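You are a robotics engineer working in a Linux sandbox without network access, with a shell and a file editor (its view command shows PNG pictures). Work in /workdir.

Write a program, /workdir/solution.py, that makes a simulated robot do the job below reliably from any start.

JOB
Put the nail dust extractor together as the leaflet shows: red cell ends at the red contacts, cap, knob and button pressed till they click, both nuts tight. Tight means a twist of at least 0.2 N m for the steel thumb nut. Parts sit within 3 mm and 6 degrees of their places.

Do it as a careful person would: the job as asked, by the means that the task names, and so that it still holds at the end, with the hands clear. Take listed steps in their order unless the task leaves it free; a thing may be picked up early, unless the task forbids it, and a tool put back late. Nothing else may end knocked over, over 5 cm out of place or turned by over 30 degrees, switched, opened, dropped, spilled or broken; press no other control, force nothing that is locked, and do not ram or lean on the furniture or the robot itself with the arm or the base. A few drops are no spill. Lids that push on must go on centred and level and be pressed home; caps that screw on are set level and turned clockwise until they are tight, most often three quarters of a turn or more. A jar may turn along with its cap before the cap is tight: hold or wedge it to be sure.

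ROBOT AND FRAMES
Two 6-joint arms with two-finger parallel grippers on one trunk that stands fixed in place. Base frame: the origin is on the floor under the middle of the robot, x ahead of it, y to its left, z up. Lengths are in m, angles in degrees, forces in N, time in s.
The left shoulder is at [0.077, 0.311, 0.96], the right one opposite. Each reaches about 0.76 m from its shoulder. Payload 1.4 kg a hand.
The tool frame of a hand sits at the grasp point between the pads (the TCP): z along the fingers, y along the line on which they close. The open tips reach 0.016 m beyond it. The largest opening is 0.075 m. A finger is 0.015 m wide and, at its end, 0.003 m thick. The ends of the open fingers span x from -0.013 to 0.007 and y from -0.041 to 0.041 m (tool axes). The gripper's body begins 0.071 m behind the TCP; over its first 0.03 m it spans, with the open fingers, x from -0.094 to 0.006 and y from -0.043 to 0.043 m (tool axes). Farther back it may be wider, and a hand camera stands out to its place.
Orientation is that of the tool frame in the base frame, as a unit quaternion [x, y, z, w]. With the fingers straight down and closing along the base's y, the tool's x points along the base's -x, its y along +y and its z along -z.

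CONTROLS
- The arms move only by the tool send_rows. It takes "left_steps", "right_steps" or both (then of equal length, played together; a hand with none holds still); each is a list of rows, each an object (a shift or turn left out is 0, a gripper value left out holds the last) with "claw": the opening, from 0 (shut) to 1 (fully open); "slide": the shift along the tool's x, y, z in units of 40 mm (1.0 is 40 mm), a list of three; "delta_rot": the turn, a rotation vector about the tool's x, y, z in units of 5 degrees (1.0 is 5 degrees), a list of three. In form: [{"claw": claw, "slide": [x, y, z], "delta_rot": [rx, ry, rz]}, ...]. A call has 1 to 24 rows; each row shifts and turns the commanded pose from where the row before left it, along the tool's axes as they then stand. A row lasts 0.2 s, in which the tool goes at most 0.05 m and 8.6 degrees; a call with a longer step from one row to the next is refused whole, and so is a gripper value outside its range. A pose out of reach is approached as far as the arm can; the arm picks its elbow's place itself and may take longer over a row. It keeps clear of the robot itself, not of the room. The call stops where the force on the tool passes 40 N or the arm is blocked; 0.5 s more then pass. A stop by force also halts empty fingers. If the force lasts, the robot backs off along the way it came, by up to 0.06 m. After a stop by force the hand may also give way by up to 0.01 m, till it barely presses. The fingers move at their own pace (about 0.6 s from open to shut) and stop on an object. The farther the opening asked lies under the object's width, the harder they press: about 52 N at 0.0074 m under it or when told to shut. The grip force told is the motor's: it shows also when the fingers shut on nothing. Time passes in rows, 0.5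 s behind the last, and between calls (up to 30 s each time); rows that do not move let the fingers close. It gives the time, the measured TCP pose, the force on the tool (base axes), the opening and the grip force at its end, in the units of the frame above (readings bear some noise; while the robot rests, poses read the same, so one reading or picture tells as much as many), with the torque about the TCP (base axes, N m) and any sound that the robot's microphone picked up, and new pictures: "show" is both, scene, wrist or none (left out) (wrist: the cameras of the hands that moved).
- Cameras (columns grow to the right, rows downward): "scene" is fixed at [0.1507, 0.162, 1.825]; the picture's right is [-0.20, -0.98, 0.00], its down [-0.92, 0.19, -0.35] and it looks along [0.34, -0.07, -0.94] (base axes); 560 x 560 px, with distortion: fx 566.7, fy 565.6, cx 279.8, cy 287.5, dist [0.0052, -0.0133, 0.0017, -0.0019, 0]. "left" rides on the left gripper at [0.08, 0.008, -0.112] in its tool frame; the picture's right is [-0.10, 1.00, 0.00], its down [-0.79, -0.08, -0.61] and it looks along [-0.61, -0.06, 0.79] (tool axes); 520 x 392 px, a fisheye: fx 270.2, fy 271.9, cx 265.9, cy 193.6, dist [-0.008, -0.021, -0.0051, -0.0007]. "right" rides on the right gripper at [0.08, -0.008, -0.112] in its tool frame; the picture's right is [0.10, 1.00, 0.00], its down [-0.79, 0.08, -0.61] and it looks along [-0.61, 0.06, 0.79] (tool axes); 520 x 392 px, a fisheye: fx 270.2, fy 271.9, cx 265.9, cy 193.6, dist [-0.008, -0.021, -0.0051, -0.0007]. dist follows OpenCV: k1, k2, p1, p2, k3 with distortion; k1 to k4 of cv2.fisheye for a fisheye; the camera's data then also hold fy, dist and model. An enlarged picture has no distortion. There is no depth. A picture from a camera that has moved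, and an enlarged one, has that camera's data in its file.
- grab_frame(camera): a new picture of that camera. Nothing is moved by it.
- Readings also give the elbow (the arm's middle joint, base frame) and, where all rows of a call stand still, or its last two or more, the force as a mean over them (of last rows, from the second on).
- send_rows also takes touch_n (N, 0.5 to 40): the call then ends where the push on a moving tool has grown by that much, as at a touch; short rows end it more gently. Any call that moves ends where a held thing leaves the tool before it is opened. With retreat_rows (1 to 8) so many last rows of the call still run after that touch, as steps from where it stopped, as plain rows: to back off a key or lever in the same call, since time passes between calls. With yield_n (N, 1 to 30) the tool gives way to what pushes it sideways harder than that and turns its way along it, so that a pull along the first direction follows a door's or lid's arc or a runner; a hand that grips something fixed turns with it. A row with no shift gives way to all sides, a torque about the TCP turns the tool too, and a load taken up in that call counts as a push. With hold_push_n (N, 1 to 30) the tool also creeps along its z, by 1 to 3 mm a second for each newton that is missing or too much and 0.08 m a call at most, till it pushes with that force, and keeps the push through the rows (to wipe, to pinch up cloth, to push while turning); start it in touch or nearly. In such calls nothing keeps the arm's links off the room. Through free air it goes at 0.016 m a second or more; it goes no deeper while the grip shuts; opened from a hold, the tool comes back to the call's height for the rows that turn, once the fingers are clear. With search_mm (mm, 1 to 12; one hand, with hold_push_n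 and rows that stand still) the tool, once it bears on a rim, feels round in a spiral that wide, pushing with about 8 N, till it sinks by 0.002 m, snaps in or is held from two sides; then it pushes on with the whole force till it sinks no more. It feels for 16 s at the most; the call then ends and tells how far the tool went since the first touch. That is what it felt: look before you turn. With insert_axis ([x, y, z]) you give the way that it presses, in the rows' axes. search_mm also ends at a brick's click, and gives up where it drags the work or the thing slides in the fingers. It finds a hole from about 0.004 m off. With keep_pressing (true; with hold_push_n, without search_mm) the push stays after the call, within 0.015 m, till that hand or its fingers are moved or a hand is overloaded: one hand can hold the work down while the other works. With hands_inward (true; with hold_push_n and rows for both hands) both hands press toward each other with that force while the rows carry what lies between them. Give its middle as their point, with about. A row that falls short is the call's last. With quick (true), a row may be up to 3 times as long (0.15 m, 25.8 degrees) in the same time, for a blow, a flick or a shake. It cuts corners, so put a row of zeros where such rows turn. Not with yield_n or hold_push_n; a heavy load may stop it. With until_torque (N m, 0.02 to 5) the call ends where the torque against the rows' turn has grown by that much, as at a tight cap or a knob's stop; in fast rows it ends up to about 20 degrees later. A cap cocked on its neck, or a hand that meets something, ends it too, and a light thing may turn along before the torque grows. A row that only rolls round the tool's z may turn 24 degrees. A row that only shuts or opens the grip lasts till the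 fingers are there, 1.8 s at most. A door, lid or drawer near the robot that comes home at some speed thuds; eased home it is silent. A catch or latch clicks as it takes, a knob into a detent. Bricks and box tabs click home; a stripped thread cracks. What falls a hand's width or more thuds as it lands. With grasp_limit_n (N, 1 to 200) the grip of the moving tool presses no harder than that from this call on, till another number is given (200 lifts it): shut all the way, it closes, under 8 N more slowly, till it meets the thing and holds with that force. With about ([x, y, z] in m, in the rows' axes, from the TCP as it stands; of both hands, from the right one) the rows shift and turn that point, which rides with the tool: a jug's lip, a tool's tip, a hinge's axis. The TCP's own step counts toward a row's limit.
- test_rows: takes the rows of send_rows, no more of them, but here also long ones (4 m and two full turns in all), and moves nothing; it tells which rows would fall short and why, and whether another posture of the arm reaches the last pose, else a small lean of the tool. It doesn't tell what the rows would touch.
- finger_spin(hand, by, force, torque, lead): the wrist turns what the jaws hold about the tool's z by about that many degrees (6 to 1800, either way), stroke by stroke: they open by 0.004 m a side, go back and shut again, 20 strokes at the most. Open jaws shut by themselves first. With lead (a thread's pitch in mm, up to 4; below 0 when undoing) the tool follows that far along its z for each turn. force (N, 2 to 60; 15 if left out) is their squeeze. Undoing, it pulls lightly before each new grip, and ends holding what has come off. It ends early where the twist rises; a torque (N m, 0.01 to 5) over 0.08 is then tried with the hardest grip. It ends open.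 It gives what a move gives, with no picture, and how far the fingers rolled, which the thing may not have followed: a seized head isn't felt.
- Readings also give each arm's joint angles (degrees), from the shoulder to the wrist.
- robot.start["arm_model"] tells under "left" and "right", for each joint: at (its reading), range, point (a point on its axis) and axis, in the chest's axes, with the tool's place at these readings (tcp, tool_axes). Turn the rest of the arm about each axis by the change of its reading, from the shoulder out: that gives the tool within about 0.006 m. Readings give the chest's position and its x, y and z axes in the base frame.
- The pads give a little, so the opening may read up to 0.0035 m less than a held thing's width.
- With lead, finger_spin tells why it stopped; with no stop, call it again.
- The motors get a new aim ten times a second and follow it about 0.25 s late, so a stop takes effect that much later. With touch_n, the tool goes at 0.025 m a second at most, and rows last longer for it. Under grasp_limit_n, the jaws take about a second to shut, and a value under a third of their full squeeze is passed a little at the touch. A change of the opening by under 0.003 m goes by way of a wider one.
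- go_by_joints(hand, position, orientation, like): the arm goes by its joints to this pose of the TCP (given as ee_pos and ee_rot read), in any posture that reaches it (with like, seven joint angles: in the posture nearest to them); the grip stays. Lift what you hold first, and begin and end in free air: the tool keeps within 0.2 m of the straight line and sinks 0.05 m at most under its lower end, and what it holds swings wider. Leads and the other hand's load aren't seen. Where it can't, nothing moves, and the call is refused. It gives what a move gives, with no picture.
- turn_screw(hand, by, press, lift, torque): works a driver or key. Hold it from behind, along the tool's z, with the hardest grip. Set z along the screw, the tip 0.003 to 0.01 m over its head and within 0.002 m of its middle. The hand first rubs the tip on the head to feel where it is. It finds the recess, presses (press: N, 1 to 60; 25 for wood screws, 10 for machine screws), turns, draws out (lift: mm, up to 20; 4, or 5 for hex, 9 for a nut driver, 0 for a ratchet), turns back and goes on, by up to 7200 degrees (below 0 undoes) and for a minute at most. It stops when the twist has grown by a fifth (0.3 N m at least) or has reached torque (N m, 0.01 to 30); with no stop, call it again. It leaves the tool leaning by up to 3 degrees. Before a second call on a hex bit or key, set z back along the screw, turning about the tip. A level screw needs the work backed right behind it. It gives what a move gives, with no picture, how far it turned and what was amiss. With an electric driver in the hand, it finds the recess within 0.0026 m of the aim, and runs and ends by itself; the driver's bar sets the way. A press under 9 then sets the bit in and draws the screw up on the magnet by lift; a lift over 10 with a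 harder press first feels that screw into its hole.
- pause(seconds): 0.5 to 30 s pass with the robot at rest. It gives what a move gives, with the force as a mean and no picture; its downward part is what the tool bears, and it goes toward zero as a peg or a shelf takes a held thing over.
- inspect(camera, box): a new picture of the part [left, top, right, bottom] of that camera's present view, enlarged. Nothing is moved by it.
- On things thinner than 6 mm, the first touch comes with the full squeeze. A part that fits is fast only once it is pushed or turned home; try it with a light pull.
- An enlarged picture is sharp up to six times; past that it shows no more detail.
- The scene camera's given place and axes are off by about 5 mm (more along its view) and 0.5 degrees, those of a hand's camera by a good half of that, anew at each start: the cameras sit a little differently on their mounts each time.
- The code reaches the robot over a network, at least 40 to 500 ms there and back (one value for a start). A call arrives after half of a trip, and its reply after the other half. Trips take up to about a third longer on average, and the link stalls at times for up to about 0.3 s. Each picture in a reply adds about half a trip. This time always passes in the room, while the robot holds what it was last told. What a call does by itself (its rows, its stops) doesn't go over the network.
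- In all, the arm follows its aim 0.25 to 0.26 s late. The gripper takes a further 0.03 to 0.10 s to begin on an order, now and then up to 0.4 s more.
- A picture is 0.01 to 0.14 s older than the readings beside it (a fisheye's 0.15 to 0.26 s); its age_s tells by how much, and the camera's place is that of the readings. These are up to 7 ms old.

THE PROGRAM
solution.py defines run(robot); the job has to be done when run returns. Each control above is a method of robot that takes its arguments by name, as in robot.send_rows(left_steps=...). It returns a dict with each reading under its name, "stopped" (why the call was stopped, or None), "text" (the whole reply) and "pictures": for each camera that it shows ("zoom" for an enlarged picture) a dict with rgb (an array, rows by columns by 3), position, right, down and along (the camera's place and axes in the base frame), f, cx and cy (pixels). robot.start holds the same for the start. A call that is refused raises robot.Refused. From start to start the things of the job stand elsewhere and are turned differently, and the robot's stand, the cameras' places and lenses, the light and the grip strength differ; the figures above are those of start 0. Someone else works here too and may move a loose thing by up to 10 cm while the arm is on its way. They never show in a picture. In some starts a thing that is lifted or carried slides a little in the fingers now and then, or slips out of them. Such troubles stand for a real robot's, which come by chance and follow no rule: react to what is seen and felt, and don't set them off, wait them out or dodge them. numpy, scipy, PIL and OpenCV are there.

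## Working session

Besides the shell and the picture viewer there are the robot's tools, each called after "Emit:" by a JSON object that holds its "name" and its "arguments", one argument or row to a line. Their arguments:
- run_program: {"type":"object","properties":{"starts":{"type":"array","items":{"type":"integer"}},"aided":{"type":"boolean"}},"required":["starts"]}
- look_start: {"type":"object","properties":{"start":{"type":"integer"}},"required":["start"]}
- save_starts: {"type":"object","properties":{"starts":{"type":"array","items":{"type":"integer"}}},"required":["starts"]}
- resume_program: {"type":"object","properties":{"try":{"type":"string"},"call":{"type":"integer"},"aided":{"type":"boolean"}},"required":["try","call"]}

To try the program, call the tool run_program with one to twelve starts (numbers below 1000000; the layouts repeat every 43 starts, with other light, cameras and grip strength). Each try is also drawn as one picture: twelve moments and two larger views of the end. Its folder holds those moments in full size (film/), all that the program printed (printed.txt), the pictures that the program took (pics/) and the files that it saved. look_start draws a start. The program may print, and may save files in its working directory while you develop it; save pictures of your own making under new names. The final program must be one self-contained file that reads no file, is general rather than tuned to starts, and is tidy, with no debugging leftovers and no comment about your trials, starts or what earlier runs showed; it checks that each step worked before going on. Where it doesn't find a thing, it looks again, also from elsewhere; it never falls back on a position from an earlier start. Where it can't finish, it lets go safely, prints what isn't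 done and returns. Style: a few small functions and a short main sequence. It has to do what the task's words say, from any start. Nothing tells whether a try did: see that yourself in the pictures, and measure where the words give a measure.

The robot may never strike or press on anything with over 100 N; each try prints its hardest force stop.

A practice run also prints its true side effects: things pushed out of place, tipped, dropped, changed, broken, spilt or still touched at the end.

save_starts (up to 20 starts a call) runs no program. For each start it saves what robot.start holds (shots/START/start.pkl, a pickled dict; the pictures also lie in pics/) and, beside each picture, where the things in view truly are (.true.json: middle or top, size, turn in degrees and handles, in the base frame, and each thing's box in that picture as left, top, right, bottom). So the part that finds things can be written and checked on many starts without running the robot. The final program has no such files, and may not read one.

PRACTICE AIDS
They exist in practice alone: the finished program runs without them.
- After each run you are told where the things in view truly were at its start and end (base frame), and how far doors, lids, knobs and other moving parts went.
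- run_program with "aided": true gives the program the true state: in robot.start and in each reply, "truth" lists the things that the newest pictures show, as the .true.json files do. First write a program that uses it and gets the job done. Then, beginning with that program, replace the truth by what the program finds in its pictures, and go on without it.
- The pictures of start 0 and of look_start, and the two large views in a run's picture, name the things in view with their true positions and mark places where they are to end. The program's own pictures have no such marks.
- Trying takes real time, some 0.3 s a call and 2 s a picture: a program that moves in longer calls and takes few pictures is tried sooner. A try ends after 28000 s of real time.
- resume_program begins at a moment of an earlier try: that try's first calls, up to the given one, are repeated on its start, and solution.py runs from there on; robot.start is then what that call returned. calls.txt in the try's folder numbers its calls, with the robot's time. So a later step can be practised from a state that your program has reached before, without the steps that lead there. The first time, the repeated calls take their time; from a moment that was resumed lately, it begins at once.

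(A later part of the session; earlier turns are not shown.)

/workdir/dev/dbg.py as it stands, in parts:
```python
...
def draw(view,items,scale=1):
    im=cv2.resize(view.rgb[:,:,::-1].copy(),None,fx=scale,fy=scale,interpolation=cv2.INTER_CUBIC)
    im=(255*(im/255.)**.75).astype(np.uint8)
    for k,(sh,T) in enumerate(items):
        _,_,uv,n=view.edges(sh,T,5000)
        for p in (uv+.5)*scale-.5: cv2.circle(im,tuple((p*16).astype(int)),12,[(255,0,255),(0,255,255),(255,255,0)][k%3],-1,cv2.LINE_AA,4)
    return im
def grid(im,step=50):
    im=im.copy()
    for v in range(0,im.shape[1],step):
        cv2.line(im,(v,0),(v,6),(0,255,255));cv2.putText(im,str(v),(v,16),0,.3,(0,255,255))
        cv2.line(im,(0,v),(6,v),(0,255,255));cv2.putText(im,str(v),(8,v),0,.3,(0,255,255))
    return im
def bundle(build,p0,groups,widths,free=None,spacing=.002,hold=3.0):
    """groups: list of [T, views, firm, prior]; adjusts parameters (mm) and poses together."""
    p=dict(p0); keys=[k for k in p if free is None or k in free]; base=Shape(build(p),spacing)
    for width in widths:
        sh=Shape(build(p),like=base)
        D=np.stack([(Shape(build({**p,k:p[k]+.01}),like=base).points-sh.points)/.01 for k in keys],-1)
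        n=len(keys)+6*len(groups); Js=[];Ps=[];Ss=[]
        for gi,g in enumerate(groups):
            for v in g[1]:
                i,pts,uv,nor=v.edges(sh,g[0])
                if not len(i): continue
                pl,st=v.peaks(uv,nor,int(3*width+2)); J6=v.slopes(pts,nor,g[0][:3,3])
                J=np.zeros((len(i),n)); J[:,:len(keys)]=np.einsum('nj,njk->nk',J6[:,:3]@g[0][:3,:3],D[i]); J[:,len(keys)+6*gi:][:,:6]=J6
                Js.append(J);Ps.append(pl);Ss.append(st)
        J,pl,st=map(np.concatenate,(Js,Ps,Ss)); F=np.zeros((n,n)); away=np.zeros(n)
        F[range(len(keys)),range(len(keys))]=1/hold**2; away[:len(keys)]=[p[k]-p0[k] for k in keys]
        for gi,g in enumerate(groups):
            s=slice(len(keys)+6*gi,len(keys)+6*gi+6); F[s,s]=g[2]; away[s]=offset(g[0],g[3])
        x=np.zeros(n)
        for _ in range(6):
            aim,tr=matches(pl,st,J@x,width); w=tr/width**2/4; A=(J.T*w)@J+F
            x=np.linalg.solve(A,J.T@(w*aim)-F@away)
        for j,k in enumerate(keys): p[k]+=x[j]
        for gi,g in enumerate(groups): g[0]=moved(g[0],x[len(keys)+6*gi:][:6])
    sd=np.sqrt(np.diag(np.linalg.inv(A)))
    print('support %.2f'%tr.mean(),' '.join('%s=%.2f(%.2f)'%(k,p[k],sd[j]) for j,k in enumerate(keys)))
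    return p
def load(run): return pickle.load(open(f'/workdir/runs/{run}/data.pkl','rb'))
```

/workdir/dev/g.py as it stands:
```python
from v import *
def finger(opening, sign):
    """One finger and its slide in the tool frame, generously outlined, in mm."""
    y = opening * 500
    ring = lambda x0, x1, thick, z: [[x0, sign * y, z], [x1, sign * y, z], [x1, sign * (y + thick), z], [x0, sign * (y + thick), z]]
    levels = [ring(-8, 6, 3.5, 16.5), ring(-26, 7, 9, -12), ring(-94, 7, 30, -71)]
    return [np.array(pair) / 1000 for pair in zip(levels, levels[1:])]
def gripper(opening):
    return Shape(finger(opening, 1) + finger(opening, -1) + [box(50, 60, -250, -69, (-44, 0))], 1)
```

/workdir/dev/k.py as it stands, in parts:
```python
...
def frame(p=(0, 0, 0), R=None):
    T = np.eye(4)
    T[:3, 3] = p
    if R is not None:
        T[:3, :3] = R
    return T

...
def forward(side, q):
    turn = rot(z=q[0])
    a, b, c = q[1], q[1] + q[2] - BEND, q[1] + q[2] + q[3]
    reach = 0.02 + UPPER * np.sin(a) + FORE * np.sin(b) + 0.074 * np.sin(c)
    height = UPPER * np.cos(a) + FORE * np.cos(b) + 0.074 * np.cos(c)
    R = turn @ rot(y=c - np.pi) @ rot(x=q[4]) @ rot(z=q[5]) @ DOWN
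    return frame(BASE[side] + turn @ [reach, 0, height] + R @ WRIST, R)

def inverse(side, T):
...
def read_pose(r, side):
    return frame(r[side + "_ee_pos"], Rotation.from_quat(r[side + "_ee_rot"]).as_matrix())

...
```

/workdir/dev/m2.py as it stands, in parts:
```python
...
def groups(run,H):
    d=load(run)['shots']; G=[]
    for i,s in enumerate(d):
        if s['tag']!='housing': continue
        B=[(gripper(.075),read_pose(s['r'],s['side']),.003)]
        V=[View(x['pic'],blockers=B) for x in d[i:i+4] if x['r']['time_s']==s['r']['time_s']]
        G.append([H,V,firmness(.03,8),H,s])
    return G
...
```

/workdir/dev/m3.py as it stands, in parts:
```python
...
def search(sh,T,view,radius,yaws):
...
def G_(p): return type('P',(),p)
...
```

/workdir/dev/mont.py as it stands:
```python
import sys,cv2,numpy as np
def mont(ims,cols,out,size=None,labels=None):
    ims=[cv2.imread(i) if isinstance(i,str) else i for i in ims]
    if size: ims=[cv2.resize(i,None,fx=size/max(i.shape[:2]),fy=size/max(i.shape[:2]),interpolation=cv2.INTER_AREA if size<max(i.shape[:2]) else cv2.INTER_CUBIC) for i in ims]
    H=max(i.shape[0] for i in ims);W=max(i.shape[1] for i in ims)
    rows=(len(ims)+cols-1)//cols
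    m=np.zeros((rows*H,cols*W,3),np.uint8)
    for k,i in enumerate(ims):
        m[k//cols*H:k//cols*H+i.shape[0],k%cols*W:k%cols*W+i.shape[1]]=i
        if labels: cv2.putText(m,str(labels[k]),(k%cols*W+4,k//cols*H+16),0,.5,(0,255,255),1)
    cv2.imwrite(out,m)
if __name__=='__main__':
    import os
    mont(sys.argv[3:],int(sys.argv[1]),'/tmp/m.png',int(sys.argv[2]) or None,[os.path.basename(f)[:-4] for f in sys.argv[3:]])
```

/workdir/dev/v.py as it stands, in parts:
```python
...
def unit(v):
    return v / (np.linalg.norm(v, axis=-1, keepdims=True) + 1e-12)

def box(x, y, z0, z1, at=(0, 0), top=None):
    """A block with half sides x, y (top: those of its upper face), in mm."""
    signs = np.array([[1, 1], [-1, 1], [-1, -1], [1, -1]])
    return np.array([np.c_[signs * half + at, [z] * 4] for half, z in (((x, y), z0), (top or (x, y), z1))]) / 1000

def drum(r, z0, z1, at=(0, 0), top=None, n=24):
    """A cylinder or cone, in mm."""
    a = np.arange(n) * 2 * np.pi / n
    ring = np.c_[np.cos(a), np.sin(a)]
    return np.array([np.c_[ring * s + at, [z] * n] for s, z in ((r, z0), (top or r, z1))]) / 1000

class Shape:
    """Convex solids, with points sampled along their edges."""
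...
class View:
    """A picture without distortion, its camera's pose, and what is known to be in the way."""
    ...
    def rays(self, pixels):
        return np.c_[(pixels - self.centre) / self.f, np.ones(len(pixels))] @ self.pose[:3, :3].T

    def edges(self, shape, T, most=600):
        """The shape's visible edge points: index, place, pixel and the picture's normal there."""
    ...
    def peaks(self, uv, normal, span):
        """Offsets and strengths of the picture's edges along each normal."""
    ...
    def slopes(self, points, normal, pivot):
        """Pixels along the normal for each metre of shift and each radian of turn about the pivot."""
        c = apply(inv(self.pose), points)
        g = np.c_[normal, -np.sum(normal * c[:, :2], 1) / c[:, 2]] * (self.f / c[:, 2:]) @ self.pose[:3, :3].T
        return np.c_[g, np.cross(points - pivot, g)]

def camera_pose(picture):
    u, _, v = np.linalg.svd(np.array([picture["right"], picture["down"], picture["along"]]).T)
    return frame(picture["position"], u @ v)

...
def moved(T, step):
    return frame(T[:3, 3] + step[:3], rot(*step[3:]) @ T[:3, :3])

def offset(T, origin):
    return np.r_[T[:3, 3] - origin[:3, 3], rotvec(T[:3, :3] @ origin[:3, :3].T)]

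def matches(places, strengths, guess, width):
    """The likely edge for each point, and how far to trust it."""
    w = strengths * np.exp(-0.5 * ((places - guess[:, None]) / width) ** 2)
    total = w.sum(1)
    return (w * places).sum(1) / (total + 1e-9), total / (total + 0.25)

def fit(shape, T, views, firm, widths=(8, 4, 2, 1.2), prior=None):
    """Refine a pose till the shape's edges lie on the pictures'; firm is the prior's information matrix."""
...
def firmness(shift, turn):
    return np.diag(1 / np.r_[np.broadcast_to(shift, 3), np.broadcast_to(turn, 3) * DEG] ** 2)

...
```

View /tmp/m.png

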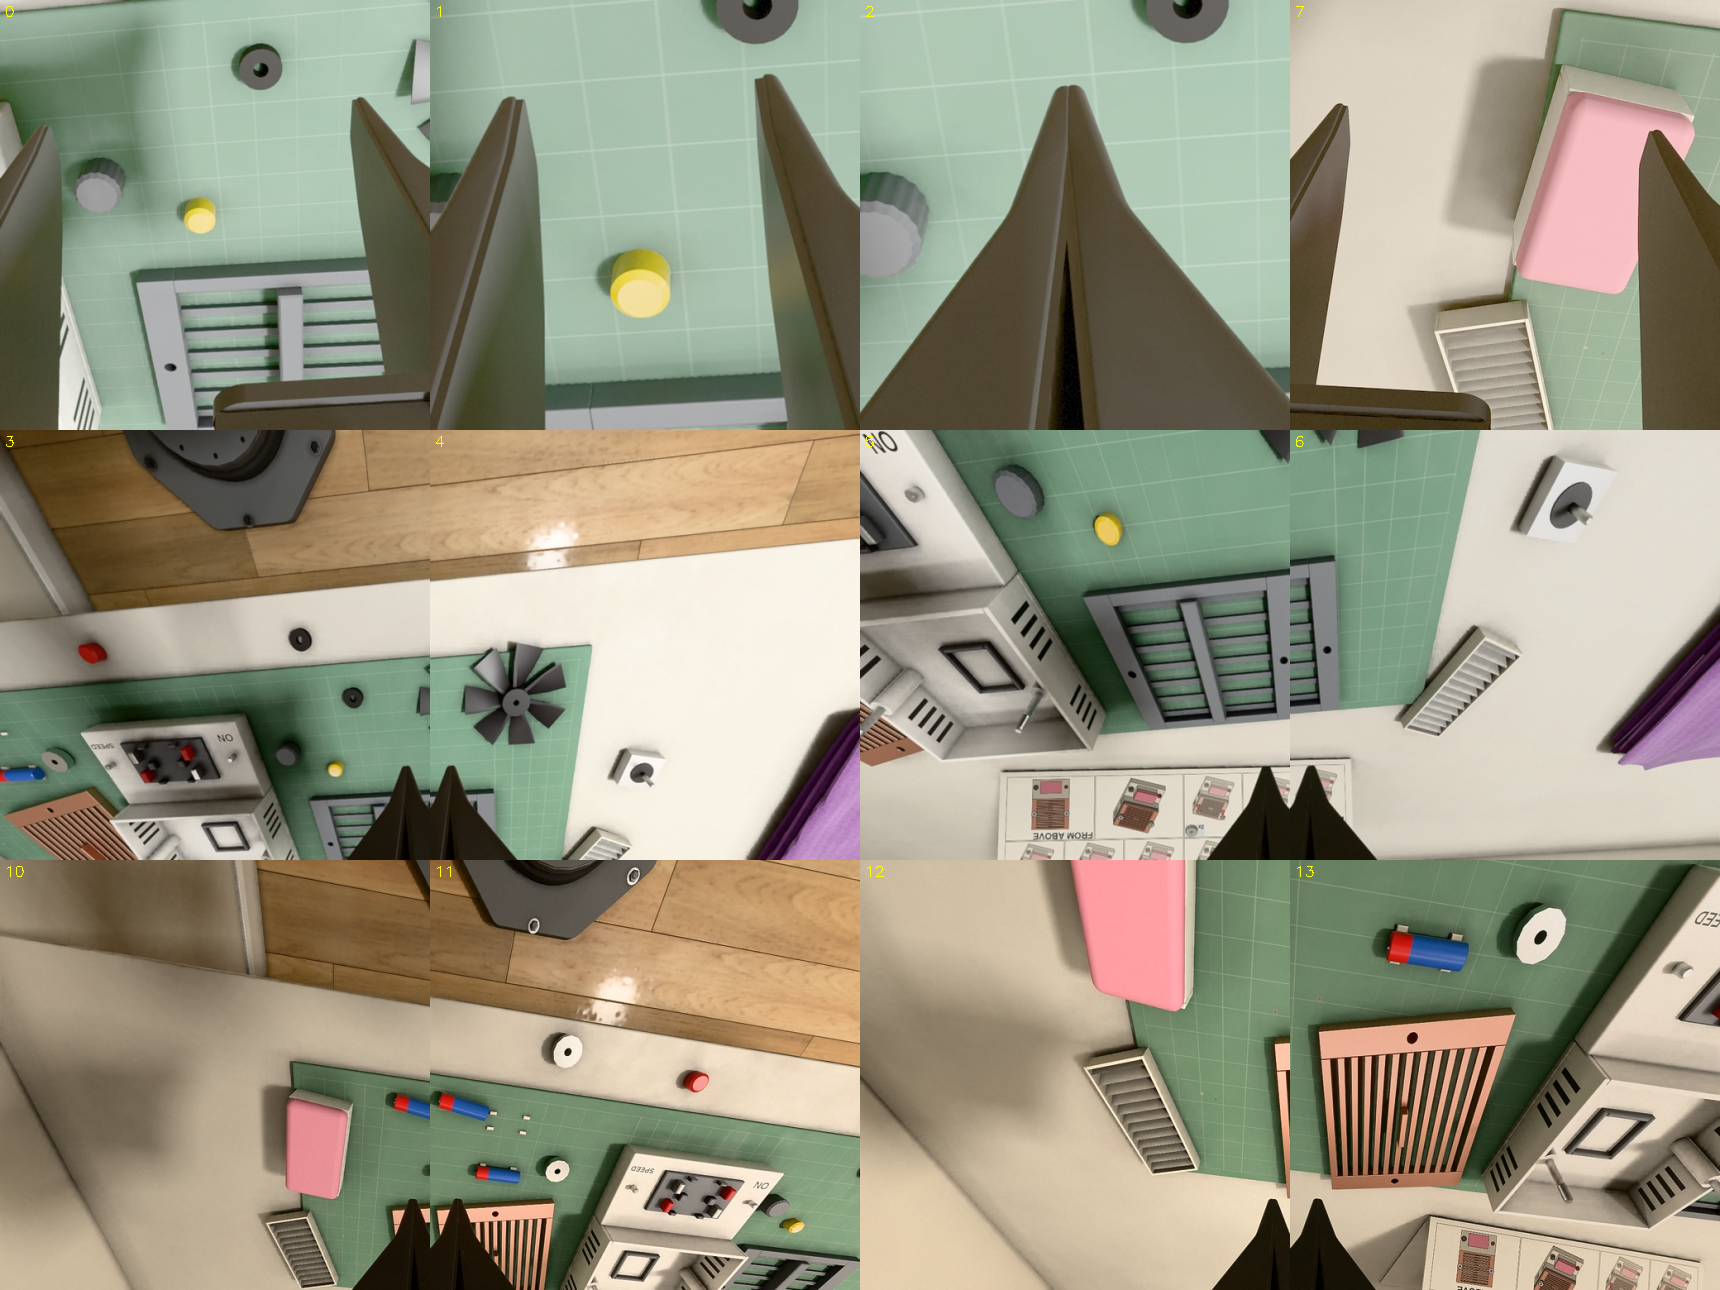

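```bash
cd /workdir/dev; python3 -c "
from dbg import *
for r in ('006_start19','006_start12'):
    print([(i,s['r']['stopped'],s['r']['time_s']) for i,s in enumerate(load(r)['shots']) if s['r']['stopped']][:2])
"; grep go_by ../runs/006_start19/calls.txt | tr '\n' ';'; grep go_by ../runs/006_start18/calls.txt | tr '\n' ';'
cat > m4.py <<'EOF'
from m3 import *
def fram(p):
    g=G_(p); S=[box(g.bl,g.bw,g.zs,g.hb)]
    for s in (1,-1):
        S+=[box(70,(84-g.yi)/2,0,g.h,(0,s*(84+g.yi)/2)),box((70-g.xi)/2,g.yi,0,g.h,(s*(70+g.xi)/2,0)),drum(g.rh,g.h,g.h+.02,(0,s*74))]
    return S+[box(g.sw,g.yi,0,g.zs,(k*g.sp,0)) for k in range(-3,4)]
def rest(p):
    g=G_(p)
    def pad(i,z):
        a=np.arange(4)*np.pi/6; r=max(g.r-i,.5)
        return np.vstack([np.c_[(np.c_[np.cos(a+k*np.pi/2),np.sin(a+k*np.pi/2)]*r+np.array(s)*[g.a-g.r,g.b-g.r]),[z]*4] for k,s in enumerate(((1,1),(-1,1),(-1,-1),(1,-1)))])/1000
    return [box(48,28,0,g.h),np.array([pad(0,g.h),pad(0,g.h1)]),np.array([pad(0,g.h1),pad(g.c,g.h2)])]
def filt(p):
    g=G_(p); return [box(27,59.5,0,g.h),box(27-g.t,59.5-g.t2,g.h,g.h+.02)]
def nut(p):
    g=G_(p); return [drum(13,13-g.h,13,n=12),drum(g.ri,13,13.02),drum(g.rb,0,13-g.h,n=12)]
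M={'filter frame':(fram,dict(bl=60,bw=6,zs=3,hb=19.5,yi=62,xi=60,h=11,rh=3.7,sw=2.5,sp=17),range(-8,9,2)),
'copper grille':(gril,dict(fw=2.5,fl=17,h=13,hf=25,yi=64,xi=62,rh=3.7,sw=3,zs=10,sp=10.8),range(-180,180,3)),
'wrist rest':(rest,dict(h=28,a=47.5,b=27.5,r=5,h1=37,h2=41,c=2),range(0,180,4)),'pleated filter':(filt,dict(t=2,t2=2,h=16),range(0,180,3)),
'fan motor':M['fan motor'],'fan wheel':(fan,dict(r=13,rh=2.8,w0=5,z0=7,d0=4.5,c0=0,R=49.5,w1=13,z1=7,d1=4),range(0,52,3)),'steel thumb nut':(nut,dict(h=9,ri=3.1,rb=10),range(0,30,5))}
ims=[]
for name in sys.argv[1:] or M:
    build,p0,yaws=M[name]; G=[]
    for run in ('005_start16','005_start17','006_start19','006_start18','006_start12'):
        D=load(run)
        for s in D['shots']:
            if not s['tag'].endswith(name): continue
            t=[t for t in D['start']['truth'] if np.allclose(t['centre'],s['P'])][0]
            v=View(s['pic'],blockers=[(gripper(.075),read_pose(s['r'],s['side']),.002)])
            T=frame([*s['P'][:2],s['P'][2]-t['size'][2]/2]); sh=Shape(build(p0),.001)
            sc,T=search(sh,T,v,.025,yaws)
            if sc<.4: continue
            a=.5 if 'scene' in s['tag'] else 4
            F=firmness([.02,.02,.006],[a+t['tilt'],a+t['tilt'],10]); T1,su,_=fit(sh,T,[v],F,(6,4,3,2))
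            if su>.45: G.append([T1,[v],F,T])
    print(name,len(G)); p=bundle(build,p0,G,(3,2,2,2,1.5,1.5,1.2,1,1),spacing=.001,hold=1)
    sh=Shape(build(p),.001 if t['size'][0]<.06 else .002); ims+=[draw(G[1][1][0],[(sh,G[1][0])])[::-1,::-1]]
mont(ims[:4],4,'/tmp/m.png')
EOF
python3 m4.py
cat > m5.py <<'EOF'
from dbg import *
def fingers(p,opening):
    g=type('P',(),p); S=[]
    for sign in (1,-1):
        y=opening*500
        ring=lambda x0,x1,i,t0,t1,z:[[x0,sign*(y+i),z],[x1,sign*(y+i),z],[x1,sign*(y+t1),z],[x0,sign*(y+t0),z]]
        L=[ring(g.a0,g.b0,g.i0,g.t0,g.t0,g.z0),ring(g.a1,g.b1,g.i1,g.t1-2,g.t1,g.z1),ring(g.a2,g.b2,g.i2,g.t2-8,g.t2,-45)]
        S+=[np.array(x)/1000 for x in zip(L,L[1:])]
    return S
p0=dict(a0=-2,b0=6,i0=0,t0=2.5,z0=16,a1=-17,b1=6,i1=0,t1=7,z1=-6,a2=-60,b2=6,i2=1,t2=20)
if __name__=='__main__':
    ims=[]
    d=load('006_start12')['shots']
    for i in (0,1,2):
        s=d[i];v=View(s['pic']); ims.append(grid(draw(v,[(Shape(fingers(p0,s['r'][s['side']+'_grip_width']),.001),read_pose(s['r'],s['side']))])))
        print(s['r'][s['side']+'_grip_width'])
    st=pickle.load(open('../shots/19/start.pkl','rb'))['pictures']['scene']['rgb']
    ims.append(cv2.resize((255*(st[20:220,220:420,::-1]/255)**.5).astype(np.uint8),(520,520),interpolation=cv2.INTER_CUBIC))
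    a=cv2.imread('/tmp/m.png'); mont(ims,4,'/tmp/m.png'); cv2.imwrite('/tmp/m.png',np.vstack([a,cv2.imread('/tmp/m.png')]))
EOF
python3 m5.py
```

```text
[(14, 'stopped (right hand): the force on the tool passed its limit at 40 N (the readings are from after the stop); the commanded pose is now the measured one', 119.5), (15, 'stopped (right hand): the force on the tool passed its limit at 40 N (the readings are from after the stop); the commanded pose is now the measured one', 119.5)]
[(14, 'stopped (right hand): the force on the tool passed its limit at 40 N (the readings are from after the stop); the commanded pose is now the measured one', 117.4), (15, 'stopped (right hand): the force on the tool passed its limit at 40 N (the readings are from after the stop); the commanded pose is now the measured one', 117.4)]
1 1.6 s go_by_joints;2 3.2 s go_by_joints;16 16.4 s go_by_joints;45 60.9 s go_by_joints;74 105.4 s go_by_joints;88 119.5 s go_by_joints;1 1.8 s go_by_joints;2 3.3 s go_by_joints;16 18.3 s go_by_joints;45 65.2 s go_by_joints;74 112.2 s go_by_joints;88 127.4 s go_by_joints;filter frame 7
support 0.53 bl=61.06(0.17) bw=6.52(0.06) zs=0.05(0.12) hb=18.66(0.12) yi=63.51(0.07) xi=61.31(0.07) h=11.71(0.08) rh=3.60(0.12) sw=0.07(0.03) sp=17.39(0.02)
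copper grille 6
support 0.64 fw=2.80(0.11) fl=17.37(0.30) h=10.27(0.20) hf=23.15(0.40) yi=63.57(0.07) xi=62.39(0.10) rh=3.52(0.30) sw=2.75(0.02) zs=10.10(0.20) sp=10.79(0.01)
wrist rest 7
support 0.63 h=29.66(0.13) a=48.04(0.06) b=28.02(0.03) r=6.17(0.17) h1=36.79(0.13) h2=36.83(0.14) c=-0.01(0.03)
pleated filter 14
support 0.72 t=2.24(0.02) t2=2.55(0.03) h=15.36(0.04)
fan motor 6
support 0.64 h=16.78(0.07) rd=11.96(0.02) hd=18.72(0.07) rs=2.43(0.02) ht=45.21(0.12)
fan wheel 7
support 0.54 r=13.08(0.07) rh=2.79(0.07) w0=5.25(0.10) z0=6.52(0.20) d0=4.38(0.20) c0=0.92(0.11) R=49.32(0.22) w1=13.94(0.08) z1=7.05(0.12) d1=4.22(0.08)
steel thumb nut 7
support 0.67 h=9.02(0.12) ri=3.07(0.04) rb=10.54(0.15)
0.0751
0.03
0.0
```

View /tmp/m.png

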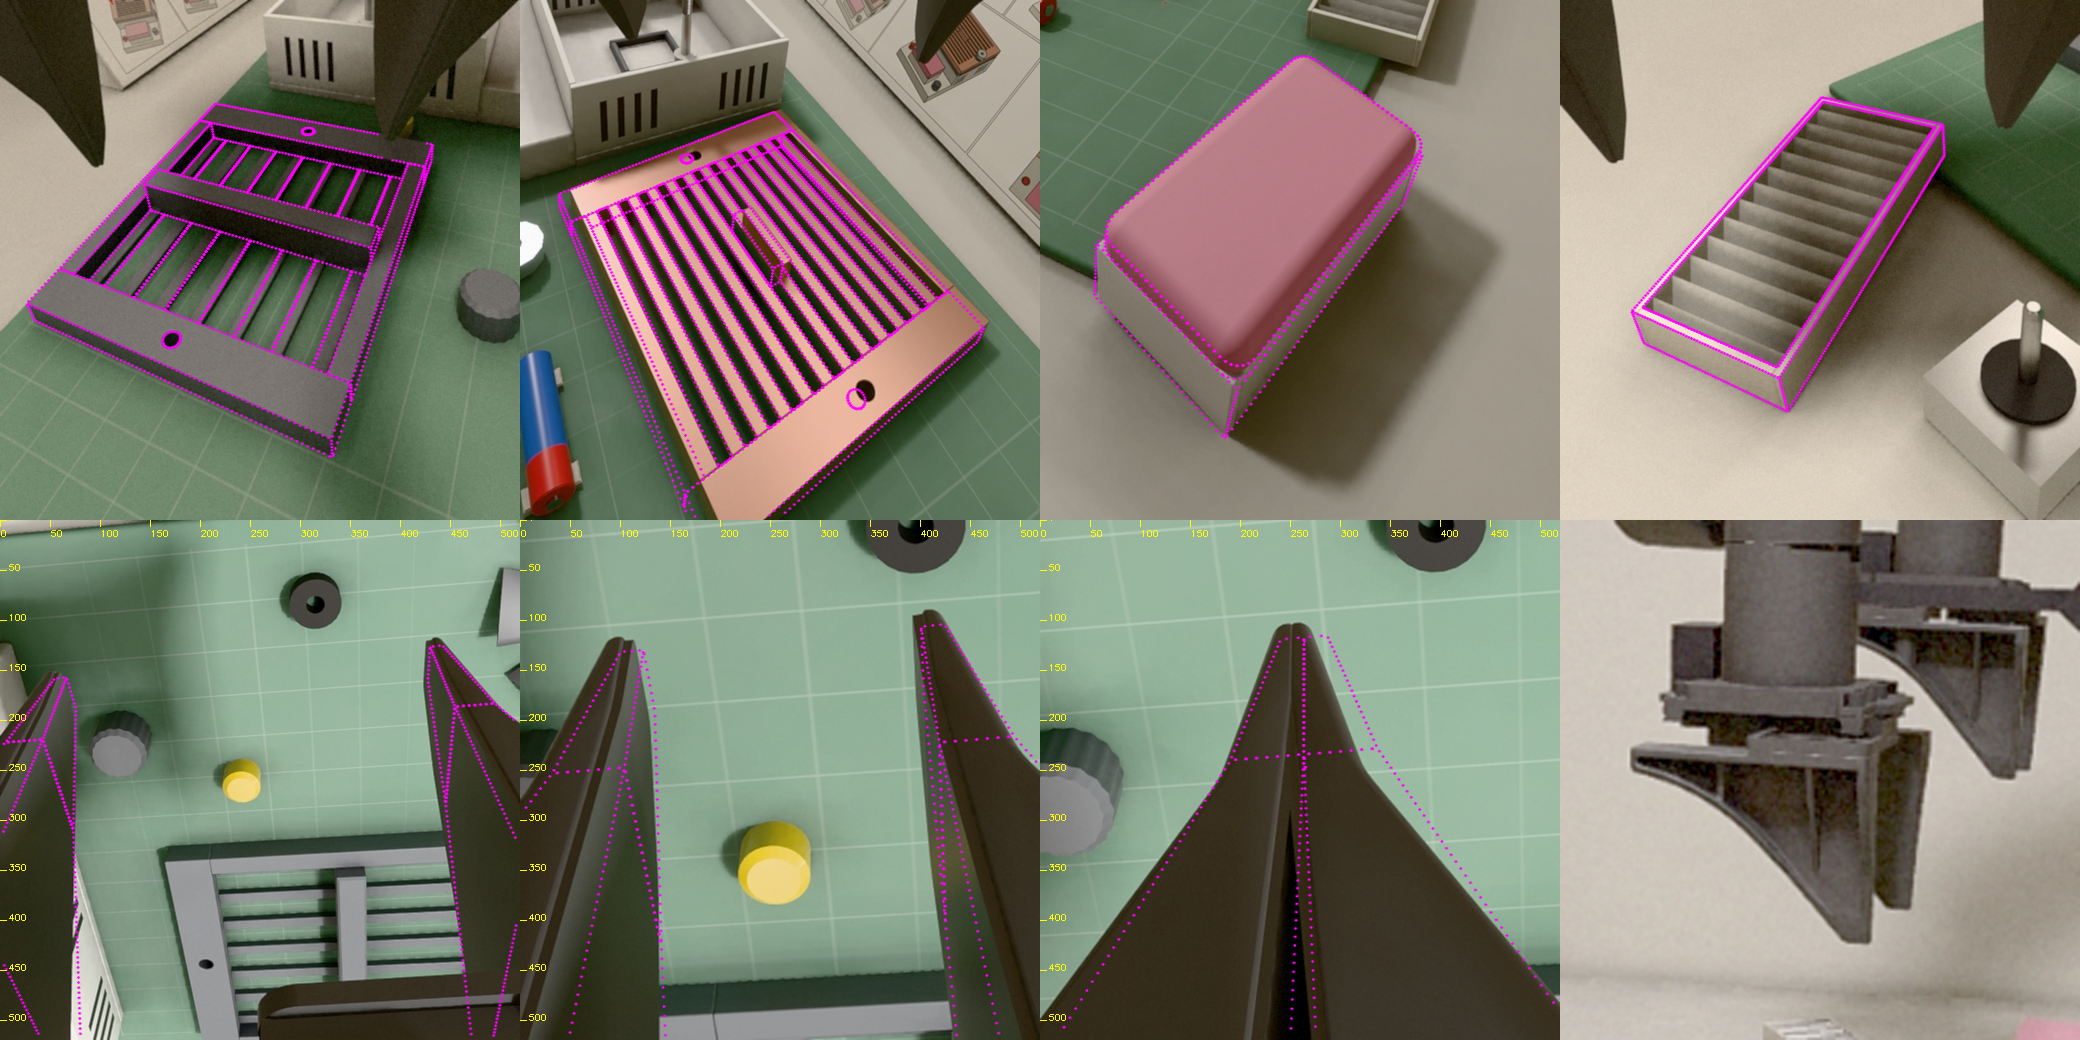

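```bash
cd /workdir/dev
cat > m6.py <<'EOF'
from m5 import *
from scipy.optimize import least_squares
V=[]
for run in ('006_start19','006_start18','006_start12'):
    d=load(run)['shots']
    for side in ('left','right'):
        V.append([(s['r'][side+'_grip_width'],View(s['pic'],inv(read_pose(s['r'],side))@camera_pose(s['pic']))) for s in d if s['tag']=='finger' and s['side']==side])
        print(V[-1][0][1].pose[:3].round(4).ravel()) if run=='006_start19' else 0
keys=[k for k in p0 if k not in('z0','b1','b2','i0')]; p=dict(p0); Ts=[np.eye(4) for _ in V]; F6=firmness(.002,.25)
for width in (14,10,8,6,4,3,2,2,1.5,1.5):
    n=len(keys)+6*len(V); Js=[];Ps=[];Ss=[]
    for gi,g in enumerate(V):
        for o,v in g:
            base=Shape(fingers(p0,o),.001); sh=Shape(fingers(p,o),like=base); sh.sharp[:]=False
            D=np.stack([(Shape(fingers({**p,k:p[k]+.01},o),like=base).points-sh.points)/.01 for k in keys],-1)
            i,pts,uv,nor=v.edges(sh,Ts[gi]); pl,st=v.peaks(uv,nor,int(3*width+2)); J6=v.slopes(pts,nor,Ts[gi][:3,3])
            J=np.zeros((len(i),n)); J[:,:len(keys)]=np.einsum('nj,njk->nk',J6[:,:3],D[i]); J[:,len(keys)+6*gi:][:,:6]=J6
            Js.append(J);Ps.append(pl);Ss.append(st**3)
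    J,pl,st=map(np.concatenate,(Js,Ps,Ss)); F=np.zeros((n,n)); away=np.zeros(n)
    F[range(len(keys)),range(len(keys))]=1/1.5**2; away[:len(keys)]=[p[k]-p0[k] for k in keys]
    for gi in range(len(V)):
        s=slice(len(keys)+6*gi,len(keys)+6*gi+6); F[s,s]=F6; away[s]=offset(Ts[gi],np.eye(4))
    x=np.zeros(n)
    for _ in range(6):
        aim,tr=matches(pl,st,J@x,width); w=tr/width**2/20; A=(J.T*w)@J+F; x=np.linalg.solve(A,J.T@(w*aim)-F@away)
    for j,k in enumerate(keys): p[k]+=x[j]
    Ts=[moved(T,x[len(keys)+6*gi:][:6]) for gi,T in enumerate(Ts)]
print({k:round(float(v),2) for k,v in p.items()},tr.mean())
for T in Ts: print(offset(T,np.eye(4))*[1e3,1e3,1e3,57.3,57.3,57.3])
ims=[]
for o,v in V[4]:
    sh=Shape(fingers(p,o),.001); sh.sharp[:]=False; ims.append(draw(v,[(sh,Ts[4])]))
mont(ims,3,'/tmp/m.png')
# surroundings
def ground(v,u,z=.74):
    w=v.rays(np.array([u],float))[0]; e=v.pose[:3,3]; return (e+w*(z-e[2])/w[2]).round(3)
st=pickle.load(open('../shots/0/start.pkl','rb')); v=View(st['pictures']['scene'])
print('start0 housing .563,.02; leaflet foot',ground(v,(222,208)),ground(v,(405,171)),'wall corner',ground(v,(516,14)),ground(v,(559,60)),'table edge',ground(v,(100,427)),ground(v,(450,352)),'mat',ground(v,(126,385),.746),ground(v,(110,246),.746),ground(v,(430,188),.746))
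def tri(*o):
    A=np.zeros((3,3));b=np.zeros(3)
    for s,h,u in o:
        v=View(pickle.load(open(f'../shots/{s}/start.pkl','rb'))['pictures']['scene']); w=unit(v.rays(np.array([u],float))[0]);M=np.eye(3)-np.outer(w,w);A+=M;b+=M@(v.pose[:3,3]-[*h,0])
    return np.linalg.solve(A,b).round(3)
print('leaflet top right rel',tri((0,(.563,.02),(409,27)),(4,(.413,-.08),(174,72)),(5,(.513,.02),(154,37))),'top left',tri((0,(.563,.02),(187,69)),(4,(.413,-.08),(3,116)),(5,(.513,.02),(61,100))))
print('deck corner',tri((1,(0,0),(320,493)),(4,(0,0),(380,545)),(6,(0,0),(360,473)),(8,(0,0),(318,400))))
EOF
python3 m6.py
cat > m7.py <<'EOF'
from m2 import *
G=groups('005_start16',frame((.413,-.03,.746)))+groups('005_start17',frame((.525,.026,.746),rot(z=175*DEG)))
p,Ts=pickle.load(open('/tmp/h.pkl','rb'))
def jac(side,q):
    T=forward(side,q); return np.array([offset(forward(side,q+1e-5*e),T)/1e-5 for e in np.eye(6)]).T
for sl in (slice(0,6),slice(6,12),slice(12,17),slice(17,21)):
    A=[];b=[]
    for g,T in zip(G[sl],Ts[sl]):
        s=g[4]; side=s['side']; R=read_pose(s['r'],side); q=inverse(side,R); J=jac(side,q); K=np.kron(np.eye(2),R[:3,:3])
        b.append(offset(g[3]@inv(T)@R,R)); lever=np.sin(q[1]),np.sin(q[1]+q[2]-BEND),np.sin(q[1:4].sum())
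        A.append(np.c_[J,K,np.eye(6)[:,:3],J[:,1]*lever[0],J[:,1]*lever[1],J[:,2]*lever[1],J[:,3]*lever[2]])
    A=np.vstack(A);b=np.concatenate(b); W=np.tile([1/.0005]*3+[1/(.15*DEG)]*3,len(b)//6)
    for name,sd in (('joints',[2*DEG]*6+[.003]*3+[.3*DEG]*3+[.001]*3+[1e-6]*4),('+flex',[2*DEG]*6+[.003]*3+[.3*DEG]*3+[.001]*3+[.7*DEG]*4),('+tool',[1*DEG]*6+[.003]*3+[3*DEG]*3+[.003]*3+[.7*DEG]*4)):
        sd=np.array(sd); x=np.linalg.solve((A.T*W**2)@A+np.diag(1/sd**2),A.T@(W**2*b)); r=(b-A@x).reshape(-1,6)
        print(name,'rms',(r.std(0)*[1e3,1e3,1e3,57.3,57.3,57.3]).round(2),'dq',(x[:6]/DEG).round(1),'tool',(x[6:9]*1e3).round(1),(x[9:12]/DEG).round(1),'base',(x[12:15]*1e3).round(1),(x[15:]/DEG).round(1))
EOF
python3 m7.py
```

```text
[-0.099 -0.786 -0.61   0.081  0.995 -0.078 -0.062  0.008  0.001 -0.613  0.79  -0.113]
[ 0.096 -0.787 -0.61   0.079  0.995  0.076  0.058 -0.008  0.001 -0.612  0.791 -0.111]
{'a0': -4.3, 'b0': 5.99, 'i0': 0.0, 't0': 3.04, 'z0': 16.0, 'a1': -17.96, 'b1': 6.0, 'i1': -0.18, 't1': 4.99, 'z1': -1.18, 'a2': -59.92, 'b2': 6.0, 'i2': 2.99, 't2': 19.31} 0.40930414481088057
[-0.303 -1.661 -0.323  0.086  0.032  0.018]
[ 0.688 -2.951  0.705 -0.03   0.023  0.164]
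[ 0.571 -1.106 -3.674 -0.019 -0.032  0.046]
[ 0.656  1.732  3.908 -0.044  0.048  0.028]
[ 1.45  -0.798  0.672  0.049  0.011 -0.086]
[ 1.468  1.062  1.986  0.056 -0.015 -0.167]
start0 housing .563,.02; leaflet foot [0.752 0.166 0.74 ] [ 0.762 -0.246  0.74 ] wall corner [ 1.142 -0.643  0.74 ] [ 0.985 -0.694  0.74 ] table edge [0.342 0.466 0.74 ] [ 0.348 -0.219  0.74 ] mat [0.41  0.409 0.746] [0.707 0.41  0.746] [ 0.706 -0.285  0.746]
leaflet top right rel [ 0.384 -0.201  1.013] top left [0.366 0.166 1.004]
deck corner [0.164 0.458 0.845]
joints rms [0.62 0.37 0.26 0.14 0.05 0.14] dq [-1.1 -0.1  0.6 -0.9  2.1 -2.9] tool [ 0.6 -1.9  0.5] [-0.2  0.2  0.1] base [ 0.7 -0.7 -0.2] [-0. -0. -0.  0.]
+flex rms [0.52 0.3  0.23 0.09 0.1  0.14] dq [-1.1 -0.   0.3 -0.8  2.1 -2.9] tool [ 0.7 -2.   1.2] [-0.2  0.1  0.1] base [ 0.6 -0.2 -0.2] [-0.1  0.  -0.   0.7]
+tool rms [0.46 0.29 0.23 0.09 0.1  0.14] dq [-1.1 -0.2  0.3 -0.6  2.  -0.3] tool [ 0.8 -0.1  1.1] [-0.2  0.1  2.6] base [ 1.4 -0.5 -1.7] [ 0.1 -0.   0.1  0.8]
joints rms [0.64 0.32 1.08 0.25 0.13 0.19] dq [ 1.1 -0.9  0.9 -2.8 -1.2 -2.5] tool [-0.4 -0.9 -2.4] [-0.1 -0.1  0.1] base [-6.8 -2.5  0.4] [0. 0. 0. 0.]
+flex rms [0.48 0.41 0.48 0.26 0.18 0.19] dq [ 1.1 -2.6  0.8 -2.5 -1.2 -2.4] tool [ 0.3 -0.6  0.9] [-0.1 -0.1  0.1] base [-4.7 -0.7 -0.5] [1.2 0.1 0.5 1.6]
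+tool rms [0.42 0.31 0.32 0.16 0.15 0.19] dq [ 0.7 -1.   0.2 -2.5 -1.3 -0.3] tool [-0.5  0.8 -1.1] [-0.2 -0.   1.9] base [-9.9 -0.9 -0.2] [ 0.6 -0.1  0.1  1.2]
joints rms [0.35 0.48 0.65 0.1  0.06 0.11] dq [-0.7 -0.3  0.2 -0.3  1.9  0.6] tool [1.3 1.1 1.7] [-0.2  0.2 -0. ] base [-1.5  0.2 -0.2] [0. 0. 0. 0.]
+flex rms [0.31 0.49 0.62 0.1  0.06 0.11] dq [-0.7 -0.5  0.2 -0.2  1.9  0.6] tool [1.5 1.1 2.3] [-0.2  0.2 -0. ] base [-1.2  0.  -0.3] [ 0.2 -0.   0.   0.4]
+tool rms [0.33 0.35 0.62 0.07 0.06 0.11] dq [-0.4 -0.2  0.1 -0.4  1.9 -0. ] tool [1.  0.8 1.3] [-0.1  0.2 -0.3] base [-3.5 -1.9 -0.6] [ 0.1 -0.1  0.   0.4]
joints rms [0.55 0.37 0.66 0.09 0.08 0.08] dq [ 0.3 -0.6  0.7 -0.6 -0.2  2.6] tool [-5.8 -1.3  4.1] [ 0.6  0.1 -0. ] base [-0.1 -0.4  0. ] [0. 0. 0. 0.]
+flex rms [0.52 0.38 0.64 0.08 0.08 0.08] dq [ 0.3 -0.7  0.4 -0.7 -0.3  2.6] tool [-5.8 -1.2  4.2] [ 0.6  0.  -0. ] base [-0.1 -0.4 -0. ] [0.  0.1 0.3 0.5]
+tool rms [0.45 0.31 0.63 0.07 0.07 0.07] dq [ 0.6 -0.4  0.2 -0.7 -0.2  0.4] tool [-6.  -2.7  3.8] [ 0.8  0.1 -1.9] base [ 1.1 -3.1  0.3] [-0.1  0.1  0.3  0.3]
```

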